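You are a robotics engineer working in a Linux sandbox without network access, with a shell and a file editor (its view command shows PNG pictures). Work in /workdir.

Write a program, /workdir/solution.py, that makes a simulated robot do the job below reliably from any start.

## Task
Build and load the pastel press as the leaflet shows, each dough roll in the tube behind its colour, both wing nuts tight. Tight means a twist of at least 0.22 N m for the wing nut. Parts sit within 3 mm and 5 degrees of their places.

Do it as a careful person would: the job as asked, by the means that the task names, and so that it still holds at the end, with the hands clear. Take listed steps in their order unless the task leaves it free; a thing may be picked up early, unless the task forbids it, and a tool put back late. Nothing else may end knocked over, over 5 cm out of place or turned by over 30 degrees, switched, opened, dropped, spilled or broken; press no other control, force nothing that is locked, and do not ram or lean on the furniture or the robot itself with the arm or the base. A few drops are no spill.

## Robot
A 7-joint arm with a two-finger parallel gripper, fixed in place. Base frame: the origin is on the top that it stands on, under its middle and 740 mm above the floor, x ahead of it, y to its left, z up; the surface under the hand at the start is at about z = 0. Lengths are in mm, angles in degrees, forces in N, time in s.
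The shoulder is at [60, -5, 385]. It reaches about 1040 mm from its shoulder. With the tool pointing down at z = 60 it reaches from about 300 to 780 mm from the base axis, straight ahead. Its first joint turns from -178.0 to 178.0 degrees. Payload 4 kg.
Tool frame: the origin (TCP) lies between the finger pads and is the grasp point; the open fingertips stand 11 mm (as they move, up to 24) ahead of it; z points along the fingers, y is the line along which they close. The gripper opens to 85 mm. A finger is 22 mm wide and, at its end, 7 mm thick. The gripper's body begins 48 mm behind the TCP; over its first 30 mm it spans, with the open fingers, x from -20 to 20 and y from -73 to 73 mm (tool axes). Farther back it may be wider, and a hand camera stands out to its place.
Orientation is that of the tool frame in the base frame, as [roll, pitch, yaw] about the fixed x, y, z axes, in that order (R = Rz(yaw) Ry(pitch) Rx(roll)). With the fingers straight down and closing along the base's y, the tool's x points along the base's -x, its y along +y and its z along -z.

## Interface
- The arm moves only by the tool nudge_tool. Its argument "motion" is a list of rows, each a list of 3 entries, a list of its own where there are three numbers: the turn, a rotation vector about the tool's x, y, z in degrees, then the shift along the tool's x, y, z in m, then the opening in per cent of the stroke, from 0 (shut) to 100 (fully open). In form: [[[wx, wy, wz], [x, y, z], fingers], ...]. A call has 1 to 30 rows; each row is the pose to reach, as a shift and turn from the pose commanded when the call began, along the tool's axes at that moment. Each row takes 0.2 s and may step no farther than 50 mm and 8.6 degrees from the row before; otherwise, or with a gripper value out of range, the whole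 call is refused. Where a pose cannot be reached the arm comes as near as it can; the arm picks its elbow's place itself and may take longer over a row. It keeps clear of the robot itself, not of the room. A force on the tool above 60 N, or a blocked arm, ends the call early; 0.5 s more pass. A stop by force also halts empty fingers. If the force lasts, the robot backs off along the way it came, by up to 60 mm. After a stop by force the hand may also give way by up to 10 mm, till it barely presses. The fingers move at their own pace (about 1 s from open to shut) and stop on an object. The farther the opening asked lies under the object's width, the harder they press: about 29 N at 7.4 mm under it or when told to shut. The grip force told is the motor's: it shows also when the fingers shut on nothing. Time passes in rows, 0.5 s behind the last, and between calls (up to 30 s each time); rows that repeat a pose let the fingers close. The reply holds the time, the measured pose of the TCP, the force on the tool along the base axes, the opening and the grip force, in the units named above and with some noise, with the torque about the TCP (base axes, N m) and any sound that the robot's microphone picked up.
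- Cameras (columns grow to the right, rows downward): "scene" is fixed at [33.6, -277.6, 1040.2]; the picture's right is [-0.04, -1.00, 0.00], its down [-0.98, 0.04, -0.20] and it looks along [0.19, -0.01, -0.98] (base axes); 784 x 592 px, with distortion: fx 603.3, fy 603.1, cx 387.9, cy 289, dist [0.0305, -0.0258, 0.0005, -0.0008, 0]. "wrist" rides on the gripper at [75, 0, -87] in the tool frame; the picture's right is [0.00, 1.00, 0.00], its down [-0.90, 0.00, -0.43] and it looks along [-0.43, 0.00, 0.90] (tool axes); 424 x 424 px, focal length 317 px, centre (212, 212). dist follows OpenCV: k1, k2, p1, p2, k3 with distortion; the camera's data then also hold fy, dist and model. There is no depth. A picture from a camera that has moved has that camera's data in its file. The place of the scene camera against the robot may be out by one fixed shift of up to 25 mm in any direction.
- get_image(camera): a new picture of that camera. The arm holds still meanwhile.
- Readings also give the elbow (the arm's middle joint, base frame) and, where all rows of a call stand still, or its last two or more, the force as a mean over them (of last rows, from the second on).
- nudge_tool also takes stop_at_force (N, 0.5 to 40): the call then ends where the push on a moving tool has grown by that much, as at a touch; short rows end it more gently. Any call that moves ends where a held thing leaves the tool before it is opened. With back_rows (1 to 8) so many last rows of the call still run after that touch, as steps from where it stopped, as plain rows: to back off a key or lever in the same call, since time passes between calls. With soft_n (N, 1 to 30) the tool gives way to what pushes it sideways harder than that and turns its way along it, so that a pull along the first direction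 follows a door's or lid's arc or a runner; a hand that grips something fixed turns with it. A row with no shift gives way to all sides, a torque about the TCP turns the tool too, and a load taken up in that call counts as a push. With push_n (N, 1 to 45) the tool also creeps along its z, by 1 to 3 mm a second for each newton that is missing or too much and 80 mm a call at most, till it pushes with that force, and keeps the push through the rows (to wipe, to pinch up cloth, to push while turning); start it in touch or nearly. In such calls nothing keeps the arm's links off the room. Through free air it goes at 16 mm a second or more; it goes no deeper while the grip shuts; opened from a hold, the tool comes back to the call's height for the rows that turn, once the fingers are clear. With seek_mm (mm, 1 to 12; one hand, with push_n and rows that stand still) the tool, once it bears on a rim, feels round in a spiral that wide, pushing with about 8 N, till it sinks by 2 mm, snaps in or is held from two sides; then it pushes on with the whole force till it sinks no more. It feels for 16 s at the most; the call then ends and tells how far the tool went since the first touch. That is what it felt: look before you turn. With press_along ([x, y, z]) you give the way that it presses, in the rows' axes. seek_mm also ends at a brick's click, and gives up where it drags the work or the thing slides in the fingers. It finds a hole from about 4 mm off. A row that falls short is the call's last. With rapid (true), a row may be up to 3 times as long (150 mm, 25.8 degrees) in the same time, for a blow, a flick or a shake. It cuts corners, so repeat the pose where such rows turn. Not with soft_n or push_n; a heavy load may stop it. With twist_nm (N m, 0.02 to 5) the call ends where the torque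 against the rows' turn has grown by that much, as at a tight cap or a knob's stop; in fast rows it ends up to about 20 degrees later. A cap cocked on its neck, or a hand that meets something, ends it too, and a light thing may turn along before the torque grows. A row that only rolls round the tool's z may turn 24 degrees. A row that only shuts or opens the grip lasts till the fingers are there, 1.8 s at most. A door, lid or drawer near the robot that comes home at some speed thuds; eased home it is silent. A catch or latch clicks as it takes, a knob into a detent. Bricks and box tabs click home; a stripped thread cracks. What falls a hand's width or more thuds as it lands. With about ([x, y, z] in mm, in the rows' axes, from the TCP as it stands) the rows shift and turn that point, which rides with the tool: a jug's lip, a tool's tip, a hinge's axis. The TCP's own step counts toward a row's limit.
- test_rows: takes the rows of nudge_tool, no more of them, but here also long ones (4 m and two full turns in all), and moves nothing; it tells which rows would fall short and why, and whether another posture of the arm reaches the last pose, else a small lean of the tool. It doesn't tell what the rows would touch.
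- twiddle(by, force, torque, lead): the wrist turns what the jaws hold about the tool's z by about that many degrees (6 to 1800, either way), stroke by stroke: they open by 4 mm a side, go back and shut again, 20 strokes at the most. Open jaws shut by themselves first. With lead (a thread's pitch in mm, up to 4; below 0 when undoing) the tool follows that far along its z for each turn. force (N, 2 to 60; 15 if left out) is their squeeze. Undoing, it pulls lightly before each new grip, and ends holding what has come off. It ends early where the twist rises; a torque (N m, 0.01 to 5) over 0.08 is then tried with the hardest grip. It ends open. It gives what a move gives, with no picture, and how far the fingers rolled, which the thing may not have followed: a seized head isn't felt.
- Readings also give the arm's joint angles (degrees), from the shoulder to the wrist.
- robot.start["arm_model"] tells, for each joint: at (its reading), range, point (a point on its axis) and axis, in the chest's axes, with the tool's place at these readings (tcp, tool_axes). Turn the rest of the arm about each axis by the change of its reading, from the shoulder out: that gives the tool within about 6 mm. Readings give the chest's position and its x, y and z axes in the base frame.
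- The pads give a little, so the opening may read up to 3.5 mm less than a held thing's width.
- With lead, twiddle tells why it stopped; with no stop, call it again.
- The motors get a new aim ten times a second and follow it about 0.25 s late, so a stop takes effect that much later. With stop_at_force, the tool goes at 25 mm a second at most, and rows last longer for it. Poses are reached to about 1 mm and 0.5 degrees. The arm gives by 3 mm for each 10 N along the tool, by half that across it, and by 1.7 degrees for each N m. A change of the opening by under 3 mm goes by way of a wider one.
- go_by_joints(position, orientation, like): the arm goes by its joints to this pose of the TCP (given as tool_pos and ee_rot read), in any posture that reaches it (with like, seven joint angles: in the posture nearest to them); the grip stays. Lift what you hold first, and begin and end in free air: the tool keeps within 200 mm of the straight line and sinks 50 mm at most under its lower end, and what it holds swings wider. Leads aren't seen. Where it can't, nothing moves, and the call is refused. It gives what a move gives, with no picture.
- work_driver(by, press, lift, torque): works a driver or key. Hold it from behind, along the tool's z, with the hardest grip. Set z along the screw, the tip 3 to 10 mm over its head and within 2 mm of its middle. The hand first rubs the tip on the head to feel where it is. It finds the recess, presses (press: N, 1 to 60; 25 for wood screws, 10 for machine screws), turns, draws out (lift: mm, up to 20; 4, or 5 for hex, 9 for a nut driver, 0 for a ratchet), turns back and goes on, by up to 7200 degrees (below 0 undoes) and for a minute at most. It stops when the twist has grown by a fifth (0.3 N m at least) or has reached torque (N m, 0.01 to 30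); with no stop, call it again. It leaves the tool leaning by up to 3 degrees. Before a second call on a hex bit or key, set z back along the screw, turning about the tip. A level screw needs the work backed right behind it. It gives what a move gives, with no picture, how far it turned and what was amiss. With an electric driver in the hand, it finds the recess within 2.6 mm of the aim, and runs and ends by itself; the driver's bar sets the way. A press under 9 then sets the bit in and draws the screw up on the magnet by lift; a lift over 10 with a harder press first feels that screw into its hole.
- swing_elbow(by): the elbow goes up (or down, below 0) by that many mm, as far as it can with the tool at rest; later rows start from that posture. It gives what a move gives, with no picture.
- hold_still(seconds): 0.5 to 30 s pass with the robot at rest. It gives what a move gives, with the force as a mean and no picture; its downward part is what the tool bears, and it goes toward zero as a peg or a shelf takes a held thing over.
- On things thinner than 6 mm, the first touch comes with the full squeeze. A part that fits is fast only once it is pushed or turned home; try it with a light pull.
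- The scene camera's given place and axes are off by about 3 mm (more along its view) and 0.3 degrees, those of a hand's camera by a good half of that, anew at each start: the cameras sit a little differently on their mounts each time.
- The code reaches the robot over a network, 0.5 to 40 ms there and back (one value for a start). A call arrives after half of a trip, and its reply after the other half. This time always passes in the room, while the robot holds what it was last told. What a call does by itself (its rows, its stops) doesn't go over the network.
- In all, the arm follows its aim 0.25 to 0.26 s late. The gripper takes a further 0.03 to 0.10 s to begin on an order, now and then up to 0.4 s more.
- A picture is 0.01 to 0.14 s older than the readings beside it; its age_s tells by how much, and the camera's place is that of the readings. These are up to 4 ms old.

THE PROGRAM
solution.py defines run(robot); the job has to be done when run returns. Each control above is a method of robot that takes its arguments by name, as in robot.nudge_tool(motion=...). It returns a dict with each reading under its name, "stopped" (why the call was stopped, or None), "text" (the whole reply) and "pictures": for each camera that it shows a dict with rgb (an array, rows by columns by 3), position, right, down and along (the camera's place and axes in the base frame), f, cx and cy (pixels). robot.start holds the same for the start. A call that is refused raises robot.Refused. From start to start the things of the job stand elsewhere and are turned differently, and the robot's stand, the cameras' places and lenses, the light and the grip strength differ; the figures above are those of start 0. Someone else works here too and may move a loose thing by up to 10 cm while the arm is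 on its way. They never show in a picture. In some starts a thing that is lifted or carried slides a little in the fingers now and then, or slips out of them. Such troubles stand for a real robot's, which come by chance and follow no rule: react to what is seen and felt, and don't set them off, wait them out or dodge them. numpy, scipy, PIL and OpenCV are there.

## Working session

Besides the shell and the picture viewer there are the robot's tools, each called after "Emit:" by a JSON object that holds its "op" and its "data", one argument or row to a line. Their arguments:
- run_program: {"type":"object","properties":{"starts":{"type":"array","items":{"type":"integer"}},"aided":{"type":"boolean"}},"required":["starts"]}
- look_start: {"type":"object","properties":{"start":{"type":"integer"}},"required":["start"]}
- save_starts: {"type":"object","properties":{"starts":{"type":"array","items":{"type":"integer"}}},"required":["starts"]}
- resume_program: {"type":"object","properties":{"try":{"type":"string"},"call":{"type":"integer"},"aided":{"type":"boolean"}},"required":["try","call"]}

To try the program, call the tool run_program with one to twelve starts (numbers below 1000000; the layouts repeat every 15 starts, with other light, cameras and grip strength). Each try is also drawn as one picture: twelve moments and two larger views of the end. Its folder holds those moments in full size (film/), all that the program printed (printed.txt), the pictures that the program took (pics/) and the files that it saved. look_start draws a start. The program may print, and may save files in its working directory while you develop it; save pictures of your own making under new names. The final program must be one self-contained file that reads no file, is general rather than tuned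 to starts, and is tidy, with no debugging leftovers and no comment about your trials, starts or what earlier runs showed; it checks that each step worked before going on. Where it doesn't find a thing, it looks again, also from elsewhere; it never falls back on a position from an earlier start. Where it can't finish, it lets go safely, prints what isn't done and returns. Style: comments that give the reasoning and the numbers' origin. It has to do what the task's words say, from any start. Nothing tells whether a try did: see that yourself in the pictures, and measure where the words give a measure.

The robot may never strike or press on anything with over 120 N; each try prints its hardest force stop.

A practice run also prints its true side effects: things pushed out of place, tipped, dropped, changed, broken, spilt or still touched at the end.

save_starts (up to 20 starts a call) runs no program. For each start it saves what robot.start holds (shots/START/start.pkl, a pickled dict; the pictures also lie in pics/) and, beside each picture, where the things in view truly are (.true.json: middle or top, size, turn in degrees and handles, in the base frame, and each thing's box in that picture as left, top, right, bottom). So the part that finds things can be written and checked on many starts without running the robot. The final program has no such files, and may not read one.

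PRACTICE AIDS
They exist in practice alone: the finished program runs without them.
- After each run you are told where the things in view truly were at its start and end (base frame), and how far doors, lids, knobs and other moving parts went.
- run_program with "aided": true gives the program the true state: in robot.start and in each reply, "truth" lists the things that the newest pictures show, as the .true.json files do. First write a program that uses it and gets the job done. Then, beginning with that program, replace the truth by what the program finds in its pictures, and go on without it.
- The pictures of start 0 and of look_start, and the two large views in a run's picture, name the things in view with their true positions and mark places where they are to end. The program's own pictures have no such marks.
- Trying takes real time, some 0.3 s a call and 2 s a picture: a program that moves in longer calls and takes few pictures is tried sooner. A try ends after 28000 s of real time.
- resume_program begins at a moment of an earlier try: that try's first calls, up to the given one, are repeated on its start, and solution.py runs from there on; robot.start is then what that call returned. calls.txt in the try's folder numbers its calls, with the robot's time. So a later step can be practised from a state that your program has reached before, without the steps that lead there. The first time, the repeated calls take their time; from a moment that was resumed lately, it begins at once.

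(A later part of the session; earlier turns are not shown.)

```bash
cd /workdir; python3 -c "
from PIL import Image
W=Image.new('RGB',(424*5,424*3))
for s in range(15):
    W.paste(Image.open(f'shots/{s}/pics/000_wrist.png'),((s%5)*424,(s//5)*424))
W.save('v/w.png')
"; cat shots/6/pics/000_scene.true.json | python3 -c "
import json,sys
for t in json.load(sys.stdin)['things']: print(t)"
```

```text
{'name': 'pastel press base', 'centre': [354.0, 154.0, 76.0], 'size': [220.0, 110.0, 140.0], 'yaw': -77.0, 'tilt': 1, 'foot_top_z': [3.0, 149.0], 'box': [303, 231, 404, 427]}
{'name': 'plaster slab', 'centre': [197.0, 134.0, 15.0], 'size': [150.0, 50.0, 16.0], 'yaw': -91.0, 'tilt': 5, 'foot_top_z': [0.0, 30.0], 'box': [202, 287, 260, 403]}
{'name': 'mould block', 'centre': [95.0, 262.0, 19.0], 'size': [212.0, 44.0, 22.0], 'yaw': 0.0, 'tilt': 0, 'foot_top_z': [8.0, 30.0], 'box': [93, 227, 253, 274]}
{'name': 'pressure bar', 'centre': [100.0, 332.0, 16.0], 'size': [212.0, 30.0, 16.0], 'yaw': 0.0, 'tilt': 0, 'foot_top_z': [8.0, 24.0], 'box': [110, 190, 264, 225]}
{'name': 'mould tube', 'centre': [527.0, 300.0, 36.0], 'size': [22.0, 22.0, 55.0], 'yaw': 0.0, 'tilt': 0, 'foot_top_z': [8.0, 63.0], 'box': [478, 228, 499, 258]}
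{'name': 'yellow dough roll', 'centre': [631.0, 184.0, 27.0], 'size': [15.0, 15.0, 38.0], 'yaw': 0.0, 'tilt': 0, 'foot_top_z': [8.0, 46.0], 'box': [556, 323, 572, 341]}
{'name': 'ram', 'centre': [236.0, 356.0, 28.0], 'size': [22.0, 22.0, 40.0], 'yaw': 81.0, 'tilt': 0, 'foot_top_z': [8.0, 48.0], 'box': [274, 182, 291, 207]}
{'name': 'mould tube', 'centre': [579.0, 300.0, 36.0], 'size': [22.0, 22.0, 55.0], 'yaw': 0.0, 'tilt': 0, 'foot_top_z': [8.0, 63.0], 'box': [516, 232, 539, 262]}
{'name': 'blue dough roll', 'centre': [527.0, 184.0, 27.0], 'size': [15.0, 15.0, 38.0], 'yaw': 0.0, 'tilt': 0, 'foot_top_z': [8.0, 46.0], 'box': [477, 316, 492, 335]}
{'name': 'ram', 'centre': [628.0, 127.0, 20.0], 'size': [22.0, 22.0, 40.0], 'yaw': 33.0, 'tilt': 0, 'foot_top_z': [0.0, 40.0], 'box': [551, 363, 572, 385]}
{'name': 'mould tube', 'centre': [631.0, 300.0, 36.0], 'size': [22.0, 22.0, 55.0], 'yaw': 0.0, 'tilt': 0, 'foot_top_z': [8.0, 63.0], 'box': [554, 234, 578, 264]}
{'name': 'brown dough roll', 'centre': [683.0, 184.0, 27.0], 'size': [15.0, 15.0, 38.0], 'yaw': 0.0, 'tilt': 0, 'foot_top_z': [8.0, 46.0], 'box': [595, 326, 613, 345]}
{'name': 'ram', 'centre': [555.0, 124.0, 10.0], 'size': [22.0, 22.0, 40.0], 'yaw': 8.0, 'tilt': 82, 'foot_top_z': [-7.0, 27.0], 'box': [495, 359, 514, 393]}
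{'name': 'mould tube', 'centre': [683.0, 300.0, 36.0], 'size': [22.0, 22.0, 55.0], 'yaw': 0.0, 'tilt': 0, 'foot_top_z': [8.0, 63.0], 'box': [591, 238, 617, 267]}
{'name': 'white dough roll', 'centre': [579.0, 184.0, 27.0], 'size': [15.0, 15.0, 38.0], 'yaw': 0.0, 'tilt': 0, 'foot_top_z': [8.0, 46.0], 'box': [516, 320, 532, 338]}
{'name': 'ram', 'centre': [722.0, 346.0, 28.0], 'size': [22.0, 22.0, 40.0], 'yaw': -111.0, 'tilt': 0, 'foot_top_z': [8.0, 48.0], 'box': [620, 215, 642, 239]}
```

View /workdir/v/w.png

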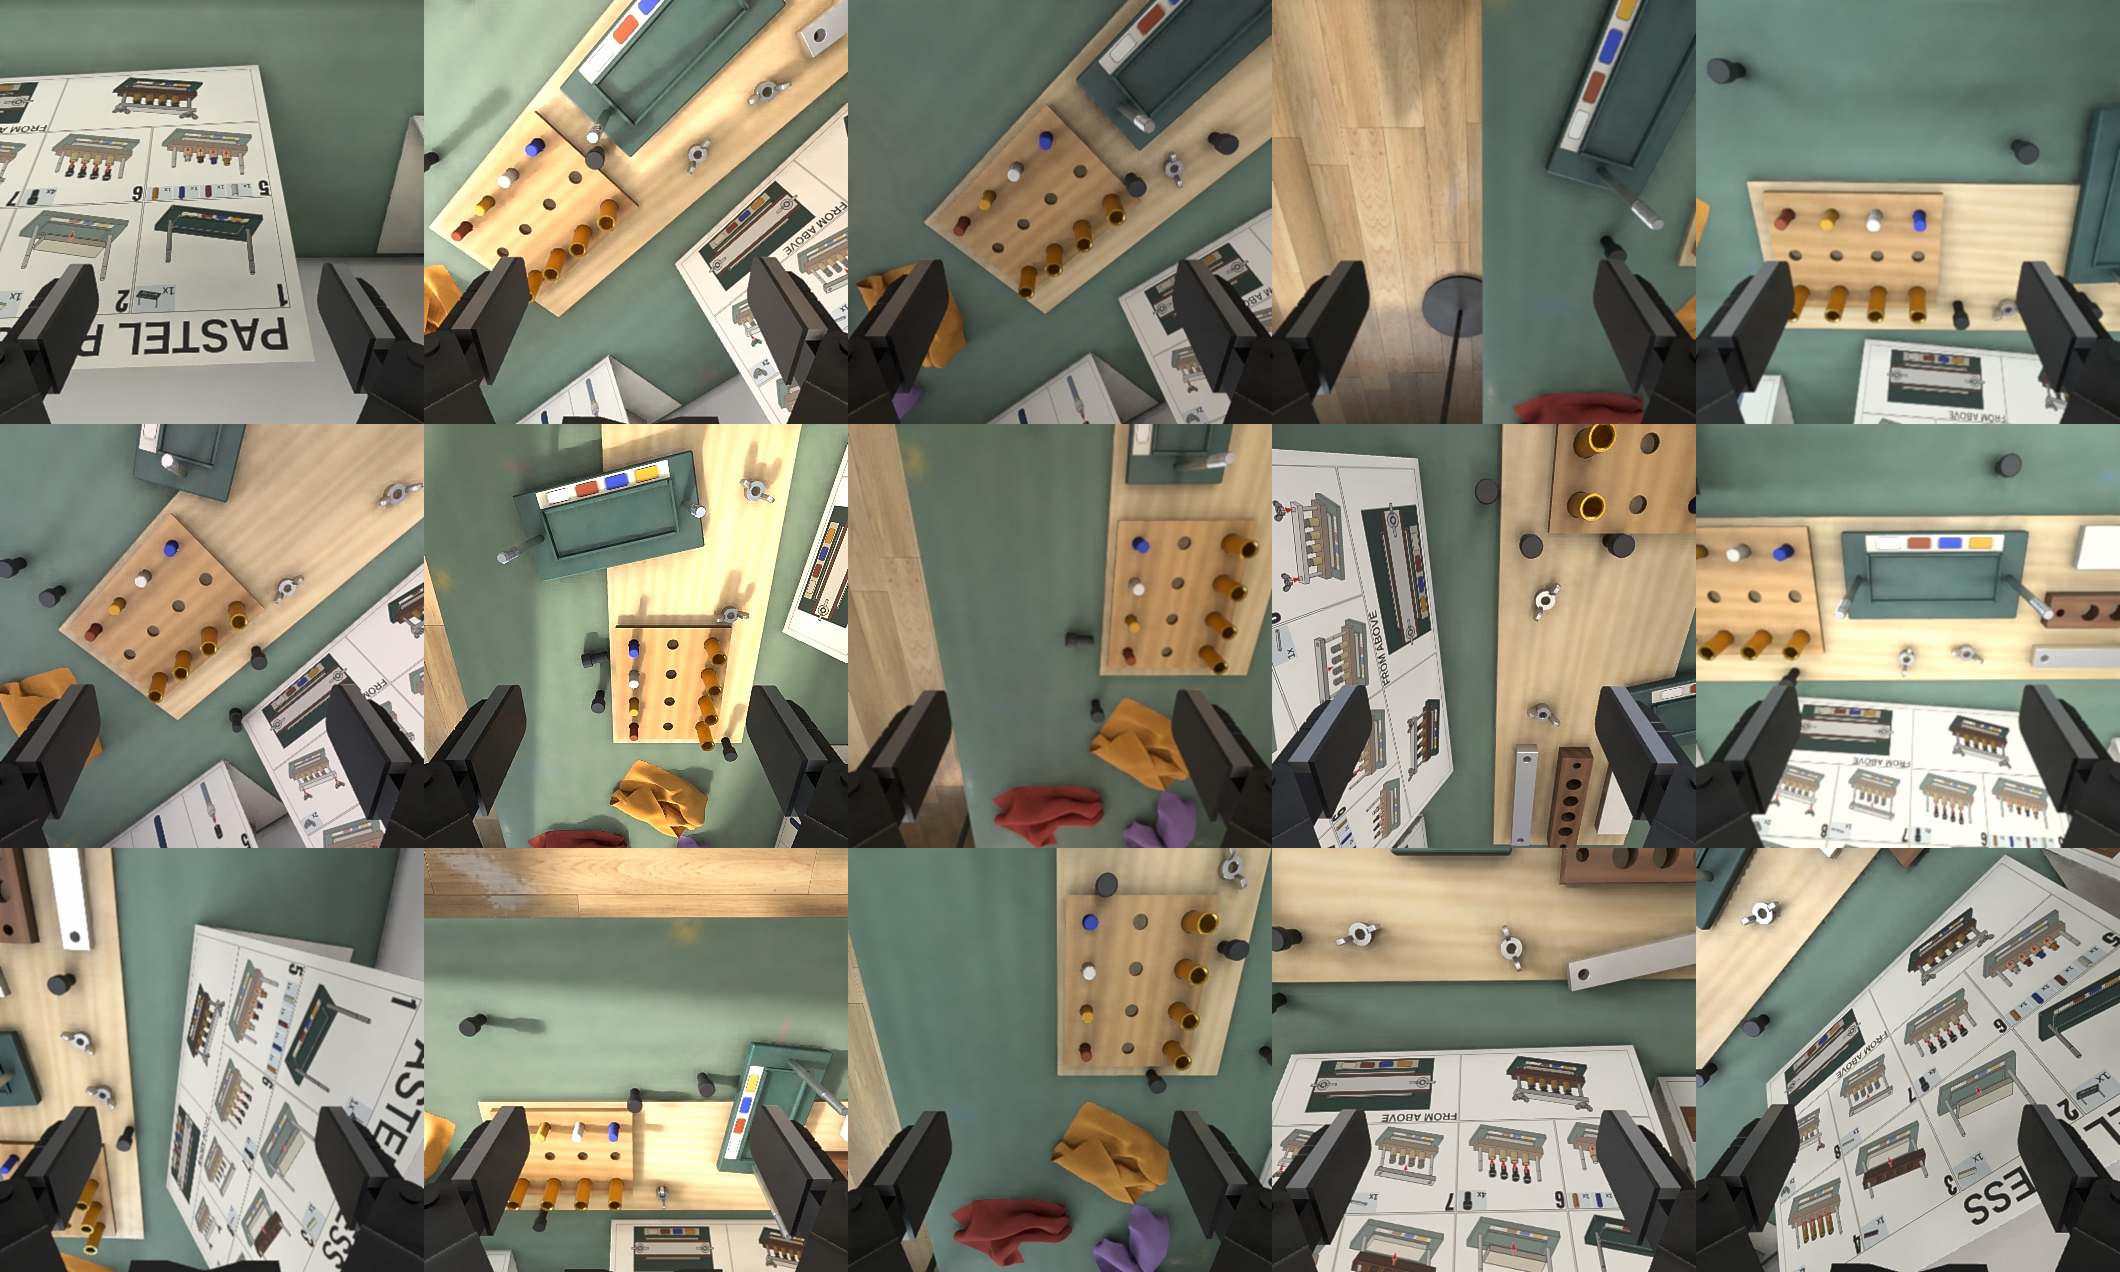

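View /workdir/runs/002_start5/pics/000_scene.png

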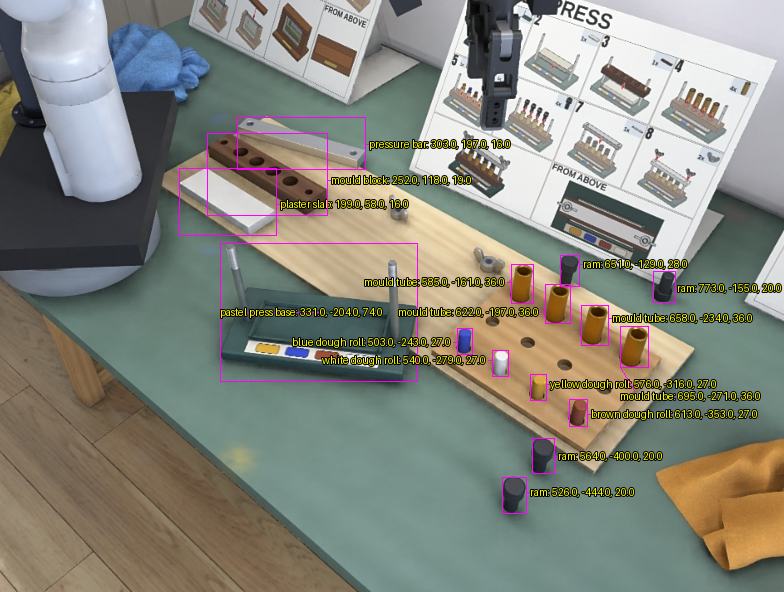

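```bash
cd /workdir; mkdir -p dev; cat > dev/base.py <<'EOF'
import numpy as np, cv2, pickle, time
from scipy.spatial.transform import Rotation as Rot
np.set_printoptions(precision=2,suppress=True,linewidth=200)
def Rof(r): return Rot.from_euler('xyz',r['ee_rot'],degrees=True).as_matrix()
def down(yaw):
    c,s=np.cos(np.radians(yaw)),np.sin(np.radians(yaw))
    return np.array([[c,-s,0],[s,c,0],[0,0,1.]])@np.diag([-1.,1,-1])
def rv(axis,deg): 
    a=np.array(axis,float); return Rot.from_rotvec(a/np.linalg.norm(a)*np.radians(deg)).as_matrix()
class Arm:
    def __init__(s,robot):
        s.r=robot; s.last=robot.start; s.p=np.array(s.last['tool_pos'],float); s.R=Rof(s.last); s.g=100; s.n=0
    def go(s,p=None,R=None,g=None,step=40,hold=0,**kw):
        p=s.p if p is None else np.array(p,float); R=s.R if R is None else R
        g=s.g if g is None else g
        while True:
            d=s.R.T@(p-s.p); w=Rot.from_matrix(s.R.T@R).as_rotvec(degrees=True)
            n=max(1,int(np.ceil(max(np.linalg.norm(d)/step,np.linalg.norm(w)/8))))
            m=min(n,30-hold)
            rows=[[list(w*k/n),list(d*k/n/1000),g] for k in range(1,m+1)]
            rows+= [rows[-1]]*hold
            s.last=s.r.nudge_tool(motion=rows,**kw); s.g=g
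            s.p=s.p+s.R@d*m/n; s.R=s.R@Rot.from_rotvec(w*m/n,degrees=True).as_matrix()
            if s.last['stopped']:
                print('STOP',s.last['text'].replace('\n',' | ')); s.p=np.array(s.last['tool_pos']); s.R=Rof(s.last); break
            if m==n: break
        return s.last
    def pic(s,name,cam='wrist'):
        r=s.r.get_image(camera=cam); p=r['pictures'][cam]
        pickle.dump({k:v for k,v in r.items()},open(f'{name}.pkl','wb'))
        return p
CAM=np.array([75,0,-87.]); CA=np.array([-0.431,0,0.902])
def aim(target,dist,R):
    return np.array(target,float)-R@(CAM+CA*dist)
EOF
cat > dev/cam.py <<'EOF'
import numpy as np, cv2
def K(p): return np.array([[p['f'],0,p['cx']],[0,p.get('fy',p['f']),p['cy']],[0,0,1.]])
def Rc(p):
    M=np.array([p['right'],p['down'],p['along']],float); u,_,v=np.linalg.svd(M); return u@v
def ray(p,uv):
    uv=np.array(uv,float).reshape(-1,1,2)
    n=cv2.undistortPoints(uv,K(p),np.array(p.get('dist',np.zeros(5)),float)).reshape(-1,2)
    return np.c_[n,np.ones(len(n))]@Rc(p)
def onz(p,uv,z):
    d=ray(p,uv); o=np.array(p['position']); return o+d*((z-o[2])/d[:,2])[:,None]
def proj(p,X):
    X=(np.array(X,float).reshape(-1,3)-np.array(p['position']))@Rc(p).T
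    return cv2.projectPoints(X,np.zeros(3),np.zeros(3),K(p),np.array(p.get('dist',np.zeros(5)),float))[0].reshape(-1,2)
def tri(obs):
    A=np.zeros((3,3));b=np.zeros(3)
    for p,uv in obs:
        d=ray(p,uv)[0];d/=np.linalg.norm(d);M=np.eye(3)-np.outer(d,d);A+=M;b+=M@np.array(p['position'])
    return np.linalg.solve(A,b)
EOF
python3 -c "
import sys;sys.path.insert(0,'dev')
from cam import *
import pickle
np.set_printoptions(precision=1,suppress=True)
d=pickle.load(open('shots/0/start.pkl','rb'));p=d['pictures']['scene'];w=d['pictures']['wrist']
print(onz(p,[[287,177],[519,159]],0))
print(onz(w,[[259,66]],0))
print('board',onz(p,[[143,216],[569,201],[581,328]],8))
print(onz(p,[[329,234],[447,220]],18))
print(tri([(p,[261,60]),(w,[298,286])]))
"

```

```text
[[ 455.6 -110.7    0. ]
 [ 473.4 -535.9    0. ]]
[[ 442.6 -125.3    0. ]]
board [[ 388.6  143.7    8. ]
 [ 386.4 -616.8    8. ]
 [ 157.1 -614.7    8. ]]
[[ 339.4 -186.3   18. ]
 [ 356.8 -395.2   18. ]]
[ 540.7 -123.5  251.8]
```

```bash
cd /workdir; cat dev/base.py > solution.py; cat >> solution.py <<'EOF'
def run(robot):
    a=Arm(robot)
    R=rv([0,1,0],-22)@down(0)
    a.go([450,-200,380],R)
    i=0
    for h in (240,160,90):
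        for y in ((-190,-290,-390,-490) if h!=160 else (-490,-390,-290,-190)):
            t=[450+(y+125)/-425*20+h*0.8,y,h]
            a.go(aim(t,190,R),R,hold=2); print(a.last['tool_pos'],a.p)
            a.pic(f'leaf{i}'); i+=1
    a.go([400,-200,330],down(0))
EOF
```

```text
(no output)
```

Emit:
{"op": "run_program", "data": {
  "starts": [0]
}}

```text
start 0: the program ran to its end; ended at 23 s after 26 calls; force stops 0; side effects: none; picture: runs/003_start0/film.png
truly, at the start (base frame, mm): pastel press base middle [150.0, -217.0, 76.0], turned -156.0 degrees; plaster slab middle [182.0, 0.0, 16.0], turned -90.0 degrees; mould block middle [262.0, 5.0, 19.0], turned -90.0 degrees; pressure bar middle [332.0, 0.0, 16.0], turned -90.0 degrees; mould tube middle [300.0, -427.0, 36.0], turned -90.0 degrees; yellow dough roll middle [184.0, -531.0, 27.0], turned -90.0 degrees; ram middle [-5.0, -313.0, 20.0], turned 93.0 degrees; mould tube middle [300.0, -479.0, 36.0], turned -90.0 degrees; blue dough roll middle [184.0, -427.0, 27.0], turned -90.0 degrees; ram middle [112.0, -503.0, 20.0], turned -40.0 degrees; mould tube middle [300.0, -531.0, 36.0], turned -90.0 degrees; brown dough roll middle [184.0, -583.0, 27.0], turned -90.0 degrees; ram middle [412.0, -504.0, 20.0], turned -103.0 degrees; mould tube middle [300.0, -583.0, 36.0], turned -90.0 degrees; white dough roll middle [184.0, -479.0, 27.0], turned -90.0 degrees; ram middle [267.0, -661.0, 20.0], turned -126.0 degrees
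truly, at the end (base frame, mm): pastel press base middle [150.0, -217.0, 76.0], turned -156.0 degrees; plaster slab middle [182.0, 0.0, 16.0], turned -90.0 degrees; mould block middle [262.0, 5.0, 19.0], turned -90.0 degrees; pressure bar middle [332.0, 0.0, 16.0], turned -90.0 degrees; mould tube middle [300.0, -427.0, 36.0], turned -90.0 degrees; yellow dough roll middle [184.0, -531.0, 27.0], turned -90.0 degrees; ram middle [-5.0, -313.0, 20.0], turned 93.0 degrees; mould tube middle [300.0, -479.0, 36.0], turned -90.0 degrees; blue dough roll middle [184.0, -427.0, 27.0], turned -90.0 degrees; ram middle [112.0, -503.0, 20.0], turned -40.0 degrees; mould tube middle [300.0, -531.0, 36.0], turned -90.0 degrees; brown dough roll middle [184.0, -583.0, 27.0], turned -90.0 degrees; ram middle [412.0, -504.0, 20.0], turned -103.0 degrees; mould tube middle [300.0, -583.0, 36.0], turned -90.0 degrees; white dough roll middle [184.0, -479.0, 27.0], turned -90.0 degrees; ram middle [267.0, -661.0, 20.0], turned -126.0 degrees
[609.3, -191.2, 314.8] [ 607.06 -190.    315.65]
[614.2, -290.2, 314.6] [ 611.77 -290.    315.65]
[617.7, -391.0, 315.2] [ 616.47 -390.    315.65]
[620.2, -490.8, 316.9] [ 621.18 -490.    315.65]
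[556.1, -490.2, 235.3] [ 557.18 -490.    235.65]
[553.8, -388.9, 234.7] [ 552.47 -390.    235.65]
[549.1, -289.7, 234.3] [ 547.77 -290.    235.65]
[543.6, -189.1, 234.5] [ 543.06 -190.    235.65]
[486.3, -189.6, 163.9] [ 487.06 -190.    165.65]
[491.2, -290.1, 165.4] [ 491.77 -290.    165.65]
[497.4, -391.7, 167.6] [ 496.47 -390.    165.65]
[501.0, -489.9, 167.5] [ 501.18 -490.    165.65]
```

```bash
cd /workdir; ls runs/003_start0 runs/003_start0/pics | head -80; cat runs/003_start0/calls.txt | head -20; python3 -c "
import pickle
from PIL import Image
for g in range(3):
  W=Image.new('RGB',(848*2,600*2))
  for i in range(4):
    p=pickle.load(open(f'runs/003_start0/leaf{g*4+i}.pkl','rb'))['pictures']['wrist']['rgb']
    W.paste(Image.fromarray(p[:300][::-1,::-1]).resize((848,600),Image.LANCZOS),((i%2)*848,(i//2)*600))
  W.save(f'v/l{g}.png')
"
```

```text
runs/003_start0:
calls.txt
film
film.png
leaf0.pkl
leaf1.pkl
leaf10.pkl
leaf11.pkl
leaf2.pkl
leaf3.pkl
leaf4.pkl
leaf5.pkl
leaf6.pkl
leaf7.pkl
leaf8.pkl
leaf9.pkl
pics
printed.txt
solution.py

runs/003_start0/pics:
000_scene.json
000_scene.png
000_wrist.json
000_wrist.png
003_wrist.json
003_wrist.png
005_wrist.json
005_wrist.png
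008_wrist.json
008_wrist.png
010_wrist.json
010_wrist.png
012_wrist.json
012_wrist.png
014_wrist.json
014_wrist.png
017_wrist.json
017_wrist.png
019_wrist.json
019_wrist.png
021_wrist.json
021_wrist.png
023_wrist.json
023_wrist.png
026_wrist.json
026_wrist.png
028_wrist.json
028_wrist.png
1 1.2 s nudge_tool
2 3.1 s nudge_tool
3 3.1 s get_image
4 4.7 s nudge_tool
5 4.7 s get_image
6 6.3 s nudge_tool
7 6.3 s get_image
8 7.8 s nudge_tool
9 7.8 s get_image
10 9.4 s nudge_tool
11 9.4 s get_image
12 11.0 s nudge_tool
13 11.0 s get_image
14 12.5 s nudge_tool
15 12.6 s get_image
16 14.1 s nudge_tool
17 14.1 s get_image
18 15.7 s nudge_tool
19 15.7 s get_image
20 17.3 s nudge_tool
```

View /workdir/v/l0.png

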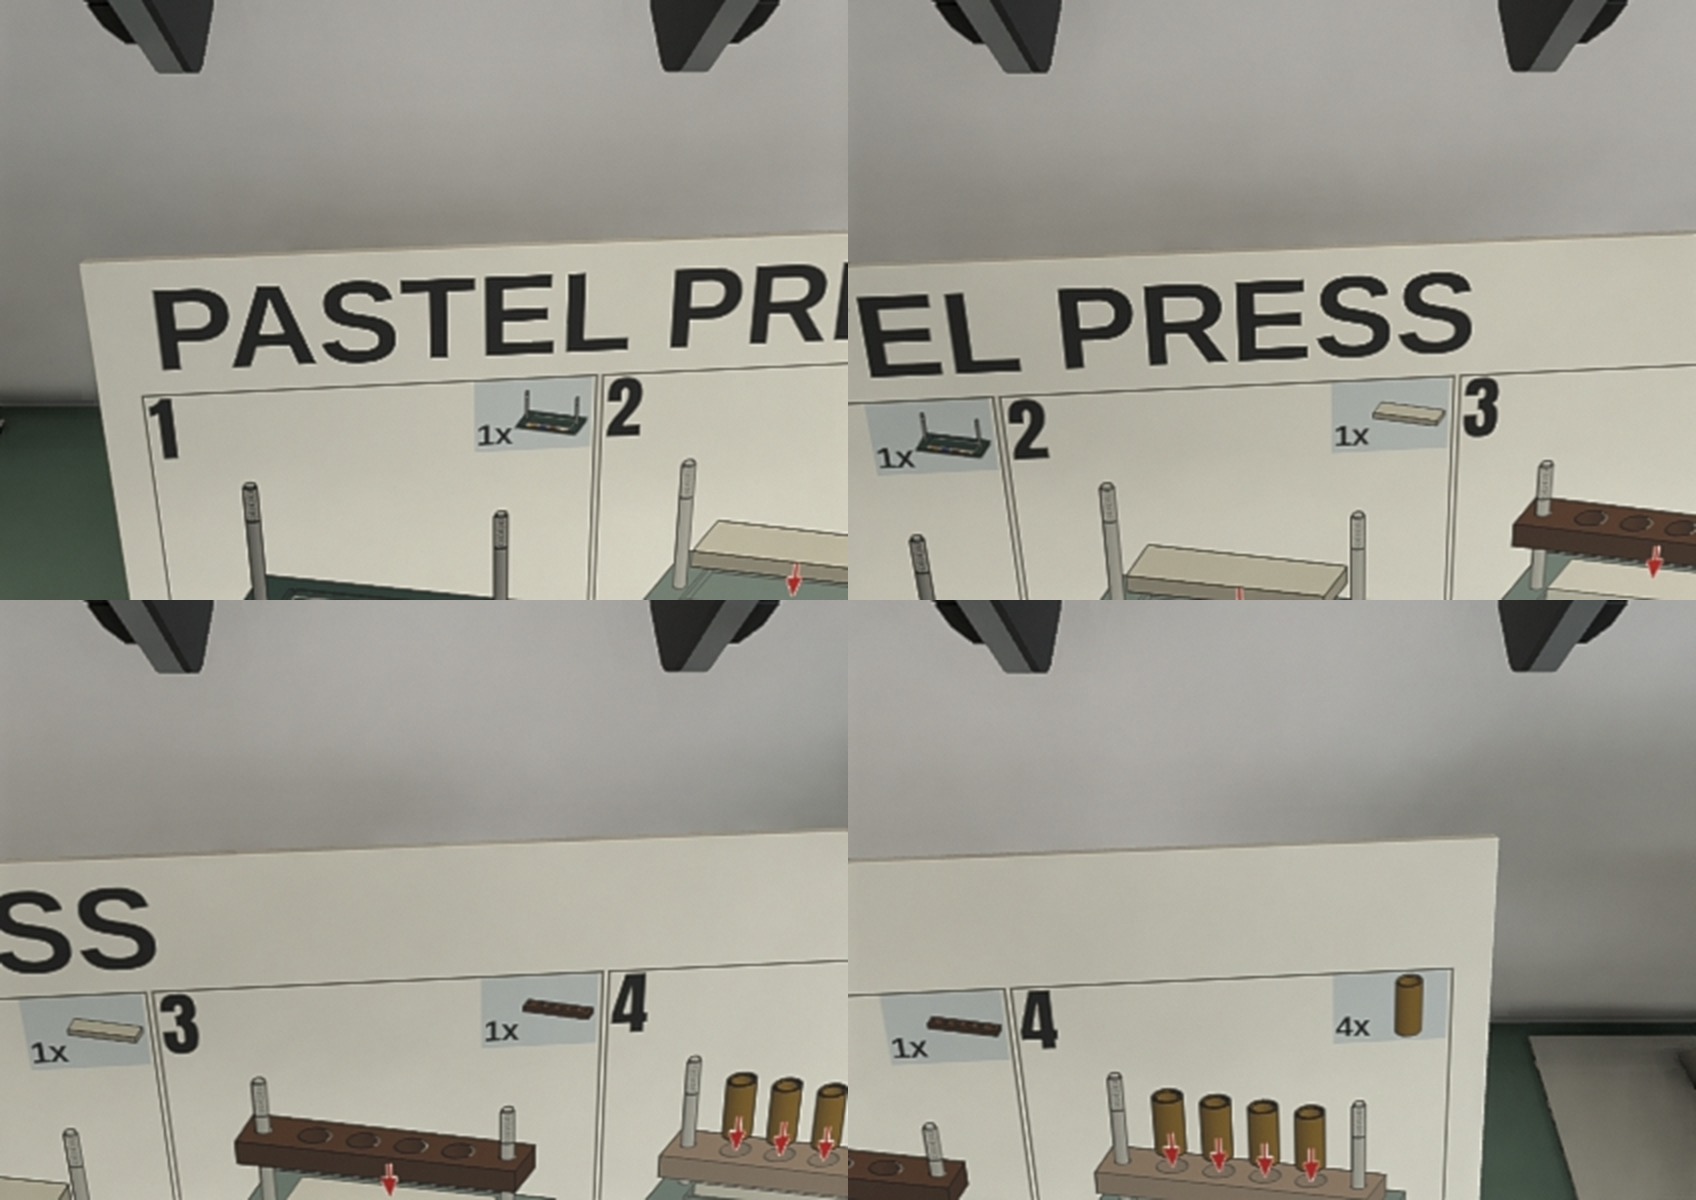

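View /workdir/v/l1.png

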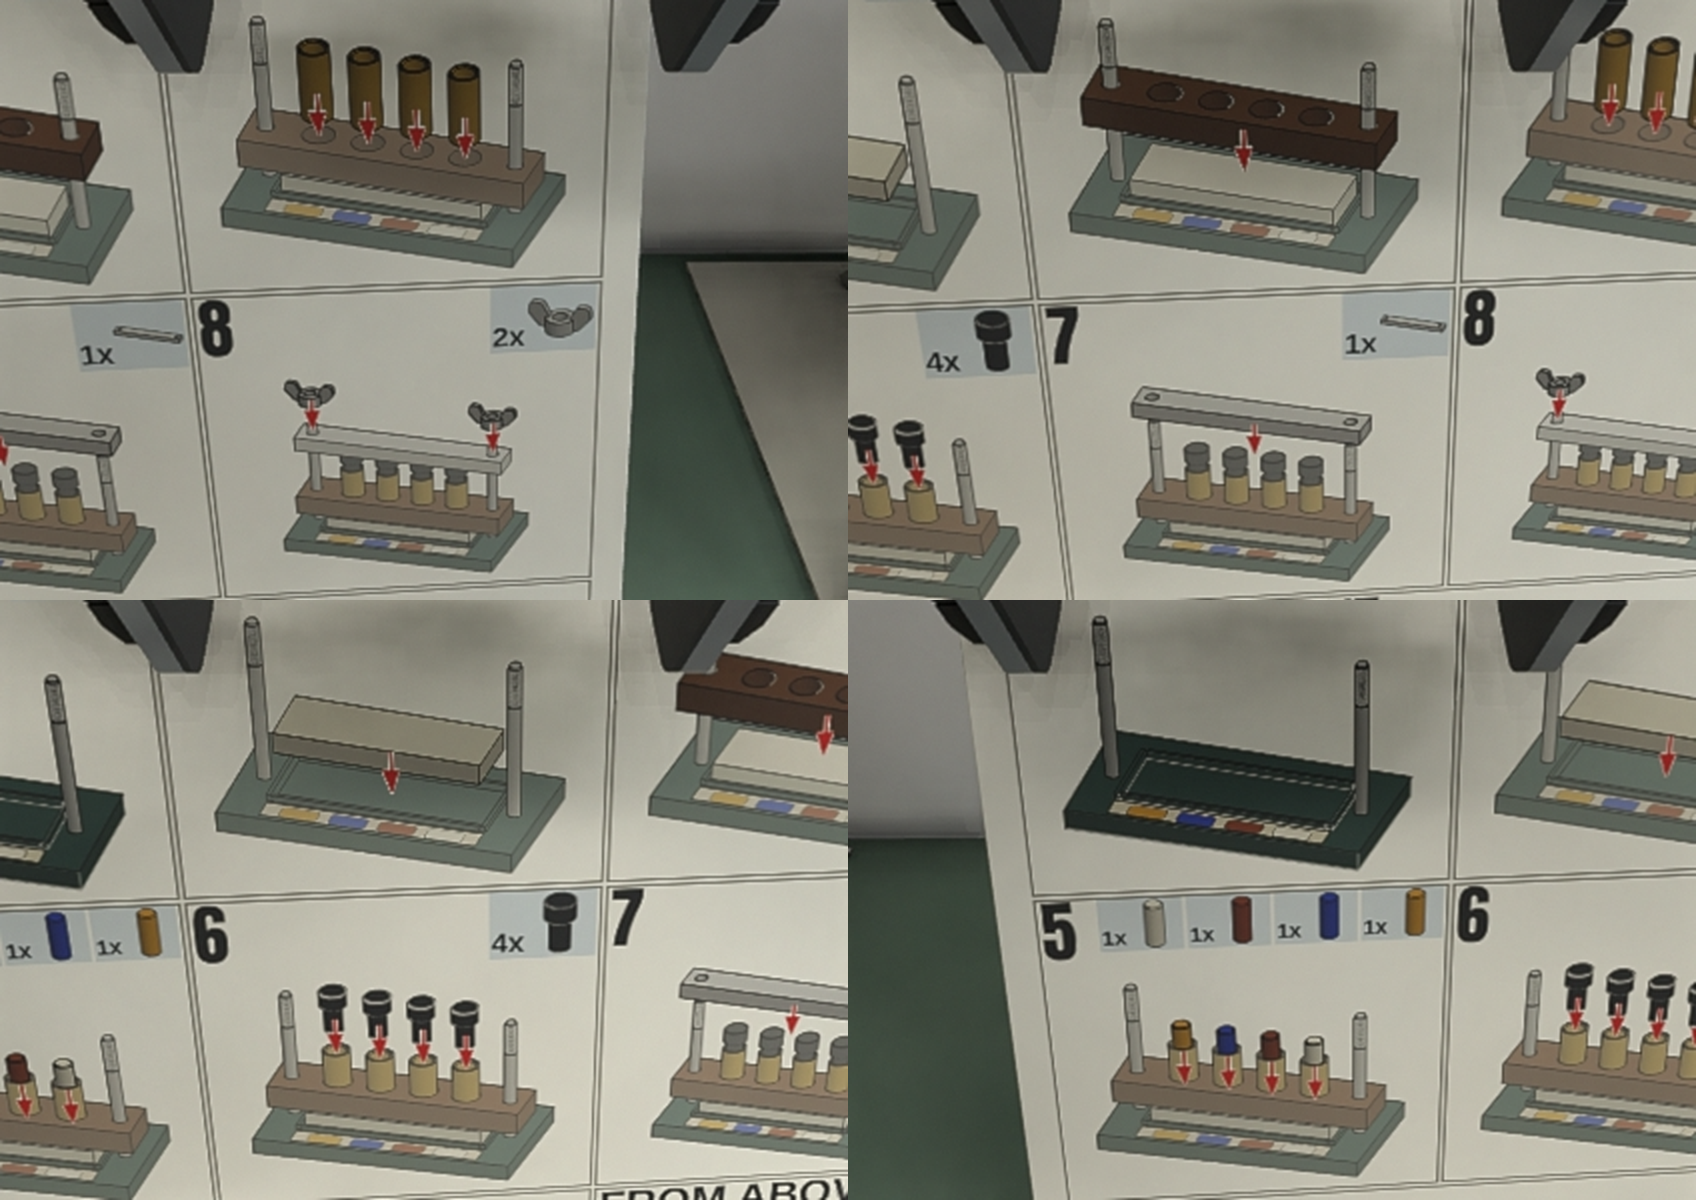

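View /workdir/v/l2.png

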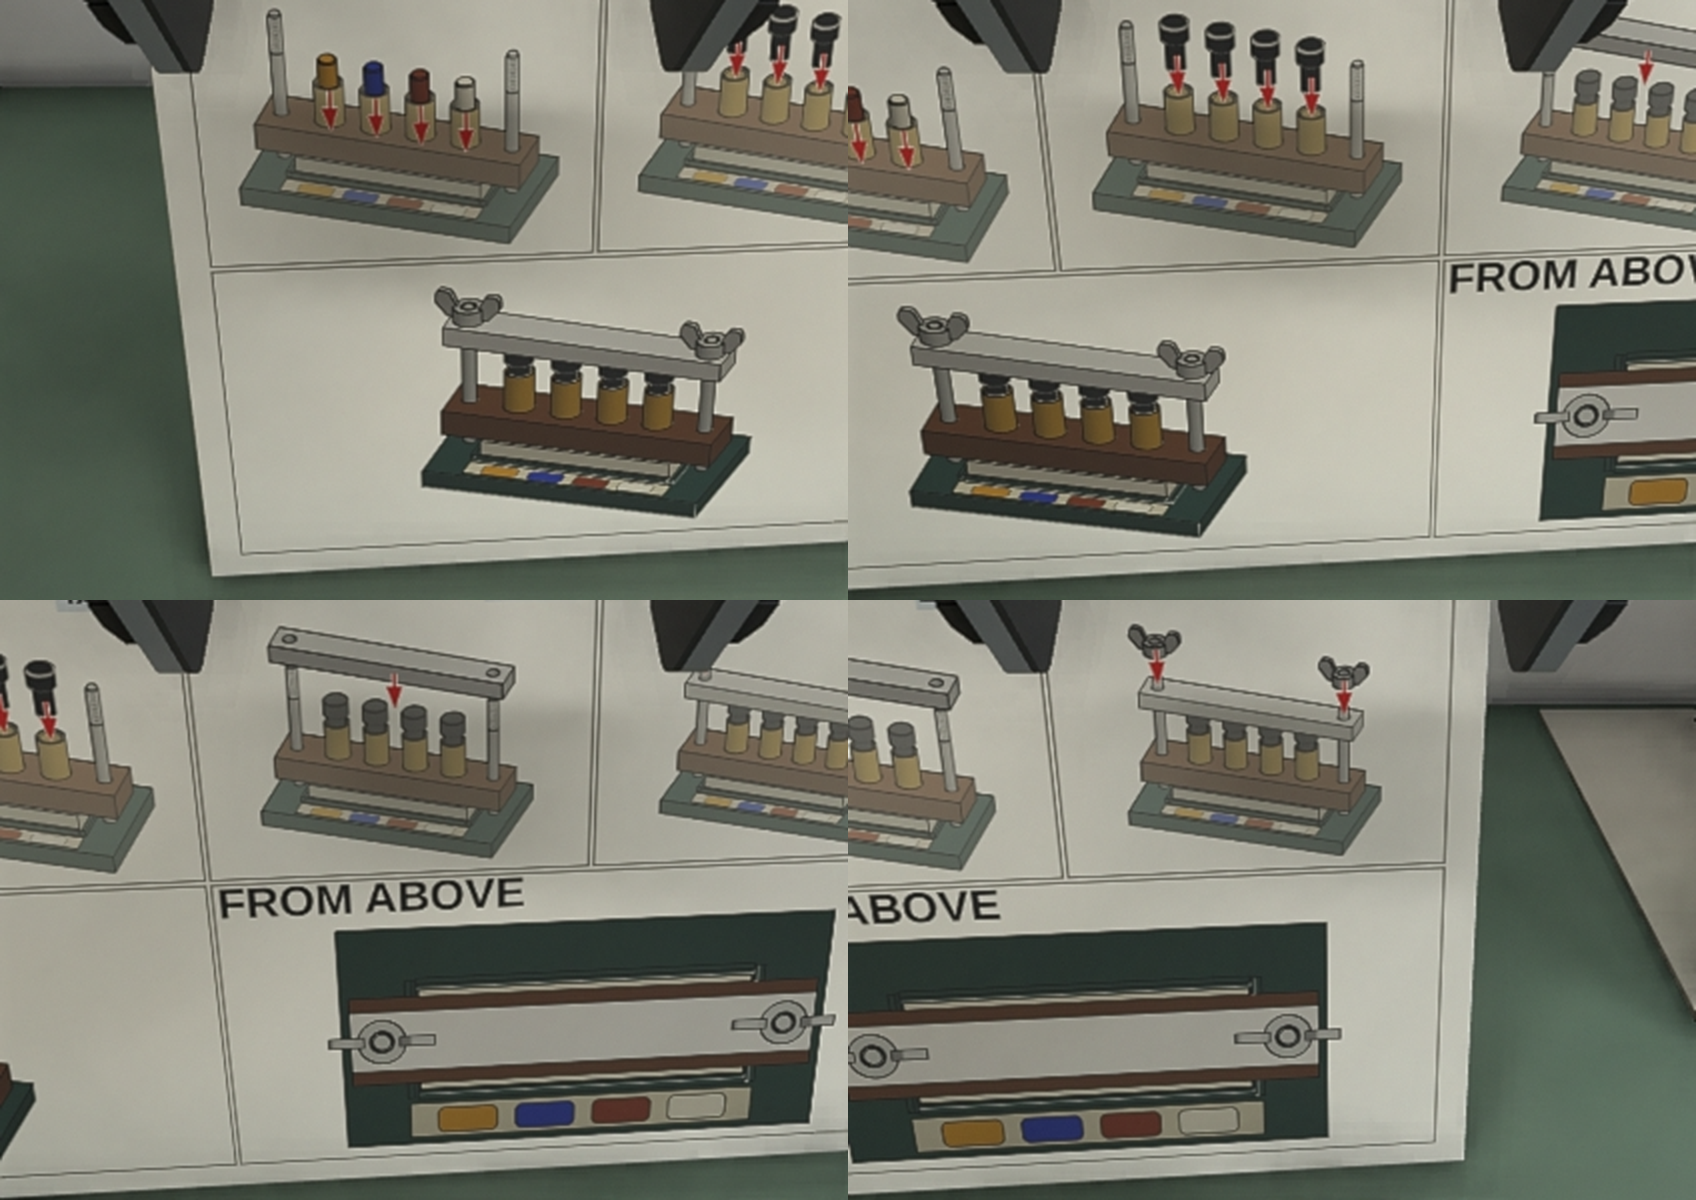

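```bash
cd /workdir; cat dev/base.py > solution.py; cat >> solution.py <<'EOF'
def run(robot):
    a=Arm(robot)
    T={t['name']:t for t in robot.start['truth']}
    def shot(name,t,dist,yaw,pitch,up=None):
        # pitch: camera's angle from the vertical
        R=rv([0,0,1],yaw)@rv([0,1,0],25.5-pitch)@down(0)
        p=aim(t,dist,R)
        q=a.p.copy(); q[2]=max(q[2],230); a.go(q)
        q=p.copy(); q[2]=max(q[2],230); a.go(q,R)
        a.go(p,R,hold=3); print(name,a.last['tool_pos'],a.p,a.last['joint angles'])
        a.pic(name)
    shot('base_top',[401,-94,20],330,45,0)
    shot('base_a',[401,-94,50],310,45,25)
    shot('base_b',[401,-94,50],310,-45,25)
    shot('base_c',[401,-94,50],310,45,45)
    shot('stud',[465,-158,140],170,45,25)
    shot('stud2',[465,-158,140],170,45,55)
    shot('rack',[600,-257,30],280,45,0)
    shot('rack2',[600,-257,30],260,45,35)
    shot('tube',[640,-216,50],170,45,0)
    shot('tube2',[640,-216,50],170,45,35)
    shot('dough',[558,-298,40],160,45,0)
    shot('dough2',[558,-298,40],160,45,35)
    shot('ram',[299,-259,30],170,-45,0)
    shot('ram2',[299,-259,30],170,-45,45)
    shot('block',[252,118,30],260,45,0)
    shot('block2',[252,118,30],260,45,25)
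    shot('bar',[279,232,24],260,45,0)
    shot('bar2',[279,232,24],260,45,25)
    shot('nut',[430,30,10],200,0,0)
    shot('nut2',[430,30,10],200,45,40)
    a.go([400,0,330],down(0))
    a.pic('sc','scene')
EOF
```

```text
(no output)
```

Emit:
{"op": "run_program", "data": {
  "starts": [2],
  "aided": true
}}

```text
start 2: the program ran to its end; ended at 98 s after 82 calls; force stops 0; side effects: none; picture: runs/004_start2/film.png
truly, at the start (base frame, mm): pastel press base middle [401.0, -94.0, 78.0], turned -45.0 degrees; plaster slab middle [199.0, 58.0, 16.0], turned -45.0 degrees; mould block middle [252.0, 118.0, 19.0], turned -45.0 degrees; pressure bar middle [279.0, 232.0, 16.0], turned 132.0 degrees; mould tube middle [585.0, -161.0, 36.0], turned -45.0 degrees; yellow dough roll middle [576.0, -316.0, 27.0], turned -45.0 degrees; ram middle [299.0, -259.0, 20.0], turned 112.0 degrees; mould tube middle [622.0, -197.0, 36.0], turned -45.0 degrees; blue dough roll middle [503.0, -243.0, 27.0], turned -45.0 degrees; ram middle [504.0, -42.0, 28.0], turned -77.0 degrees; mould tube middle [658.0, -234.0, 36.0], turned -45.0 degrees; brown dough roll middle [613.0, -353.0, 27.0], turned -45.0 degrees; ram middle [266.0, -186.0, 20.0], turned 82.0 degrees; mould tube middle [695.0, -271.0, 36.0], turned -45.0 degrees; white dough roll middle [540.0, -279.0, 27.0], turned -45.0 degrees; ram middle [555.0, -136.0, 28.0], turned -150.0 degrees
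truly, at the end (base frame, mm): pastel press base middle [401.0, -94.0, 78.0], turned -45.0 degrees; plaster slab middle [199.0, 58.0, 16.0], turned -45.0 degrees; mould block middle [252.0, 118.0, 19.0], turned -45.0 degrees; pressure bar middle [279.0, 232.0, 16.0], turned 132.0 degrees; mould tube middle [585.0, -161.0, 36.0], turned -45.0 degrees; yellow dough roll middle [576.0, -316.0, 27.0], turned -45.0 degrees; ram middle [299.0, -259.0, 20.0], turned 112.0 degrees; mould tube middle [622.0, -197.0, 36.0], turned -45.0 degrees; blue dough roll middle [503.0, -243.0, 27.0], turned -45.0 degrees; ram middle [504.0, -42.0, 28.0], turned -77.0 degrees; mould tube middle [658.0, -234.0, 36.0], turned -45.0 degrees; brown dough roll middle [613.0, -353.0, 27.0], turned -45.0 degrees; ram middle [266.0, -186.0, 20.0], turned 82.0 degrees; mould tube middle [695.0, -271.0, 36.0], turned -45.0 degrees; white dough roll middle [540.0, -279.0, 27.0], turned -45.0 degrees; ram middle [555.0, -136.0, 28.0], turned -150.0 degrees
base_top [422.2, -73.3, 239.4] [422.22 -72.78 239.08] [17.2, 34.1, 22.0, 101.4, 7.3, 64.0, -136.1]
base_a [360.8, -134.4, 243.3] [ 360.75 -134.25  243.12] [-13.2, 16.8, 13.2, 122.0, -4.8, 41.9, -105.5]
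base_b [360.8, -53.5, 243.0] [360.75 -53.75 243.12] [42.6, 25.9, 71.1, 126.9, -33.0, 49.7, -175.5]
base_c [316.8, -179.3, 211.5] [ 316.47 -178.53  212.01] [-37.5, 22.3, 21.2, 128.8, -41.3, 43.0, -43.6]
stud [466.8, -156.2, 205.4] [ 466.63 -156.37  206.32] [-1.3, 33.4, 28.4, 105.8, -20.5, 46.1, -94.9]
stud2 [442.3, -179.6, 198.1] [ 442.97 -180.03  198.59] [-48.2, 33.6, -2.4, 114.9, -45.2, 41.6, -51.7]
rack [621.4, -235.1, 199.2] [ 621.25 -235.75  199.1 ] [0.0, 65.2, 37.7, 47.0, -10.7, 85.1, -111.8]
rack2 [556.3, -300.1, 170.0] [ 556.94 -300.06  169.38] [-24.5, 49.8, 21.8, 78.4, -31.4, 56.9, -78.0]
tube [660.7, -194.3, 109.3] [ 661.3  -194.7   109.13] [0.6, 76.6, 35.4, 35.7, -12.8, 85.8, -118.9]
tube2 [633.8, -222.0, 115.9] [ 633.46 -222.54  115.72] [-16.0, 57.4, 19.6, 72.5, -32.4, 53.4, -88.4]
dough [579.3, -276.0, 89.4] [ 579.3  -276.7    89.14] [-2.1, 69.6, 35.3, 60.7, -10.9, 66.4, -109.9]
dough2 [555.1, -299.5, 96.8] [ 555.52 -300.48   97.53] [-26.4, 56.2, 18.4, 80.0, -33.5, 49.1, -75.3]
ram [320.1, -281.6, 89.7] [ 320.3  -280.3    89.13] [-20.8, 62.1, 45.0, 93.2, -36.6, 69.2, -145.5]
ram2 [285.2, -245.1, 146.5] [ 284.49 -244.49   93.11] [-93.8, 55.7, -71.1, 144.7, -73.6, -53.7, -101.9]
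block [274.2, 138.7, 232.6] [273.26 139.26 179.1 ] [-7.4, 52.9, -74.4, 113.1, -140.5, -82.2, -42.5]
block2 [226.7, 91.6, 231.7] [226.71  92.71 177.84] [-37.0, 38.4, -97.0, 142.6, -131.5, -55.2, -50.0]
bar [301.0, 253.0, 226.5] [300.26 253.26 173.1 ] [10.4, 57.0, -66.7, 94.8, -142.0, -86.3, -42.3]
bar2 [255.1, 206.5, 225.4] [253.71 206.71 171.84] [-6.5, 37.5, -76.5, 128.9, -132.2, -52.9, -55.6]
nut [460.5, 30.9, 151.7] [460.1   30.    99.12] [-25.9, 65.2, -58.3, 86.0, -138.5, -82.4, -40.1]
nut2 [406.4, 5.7, 148.8] [405.8    5.8   97.62] [-55.7, 58.3, -73.5, 132.7, -97.4, -44.6, -27.8]
```

```bash
cd /workdir; cat > dev/mont.py <<'EOF'
import sys,pickle
from PIL import Image,ImageDraw
def mont(run,names,out,sc=2,cols=3):
    n=len(names); rows=(n+cols-1)//cols; S=int(424*sc)
    W=Image.new('RGB',(S*cols,S*rows))
    for i,nm in enumerate(names):
        p=pickle.load(open(f'{run}/{nm}.pkl','rb'))['pictures']['wrist']['rgb']
        im=Image.fromarray(p).resize((S,S),Image.BICUBIC); ImageDraw.Draw(im).text((5,5),nm,fill=(255,0,0))
        W.paste(im,((i%cols)*S,(i//cols)*S))
    W.save(out)
if __name__=='__main__':
    mont(sys.argv[1],sys.argv[4:],sys.argv[2],float(sys.argv[3]),2 if len(sys.argv)<=8 else 3)
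EOF
python3 dev/mont.py runs/004_start2 v/a.png 2 base_top base_a base_b base_c
python3 dev/mont.py runs/004_start2 v/b.png 2 stud stud2 rack rack2
python3 dev/mont.py runs/004_start2 v/c.png 2 tube tube2 dough dough2
python3 dev/mont.py runs/004_start2 v/d.png 1.5 ram ram2 block block2 bar bar2 nut nut2
```

```text
(no output)
```

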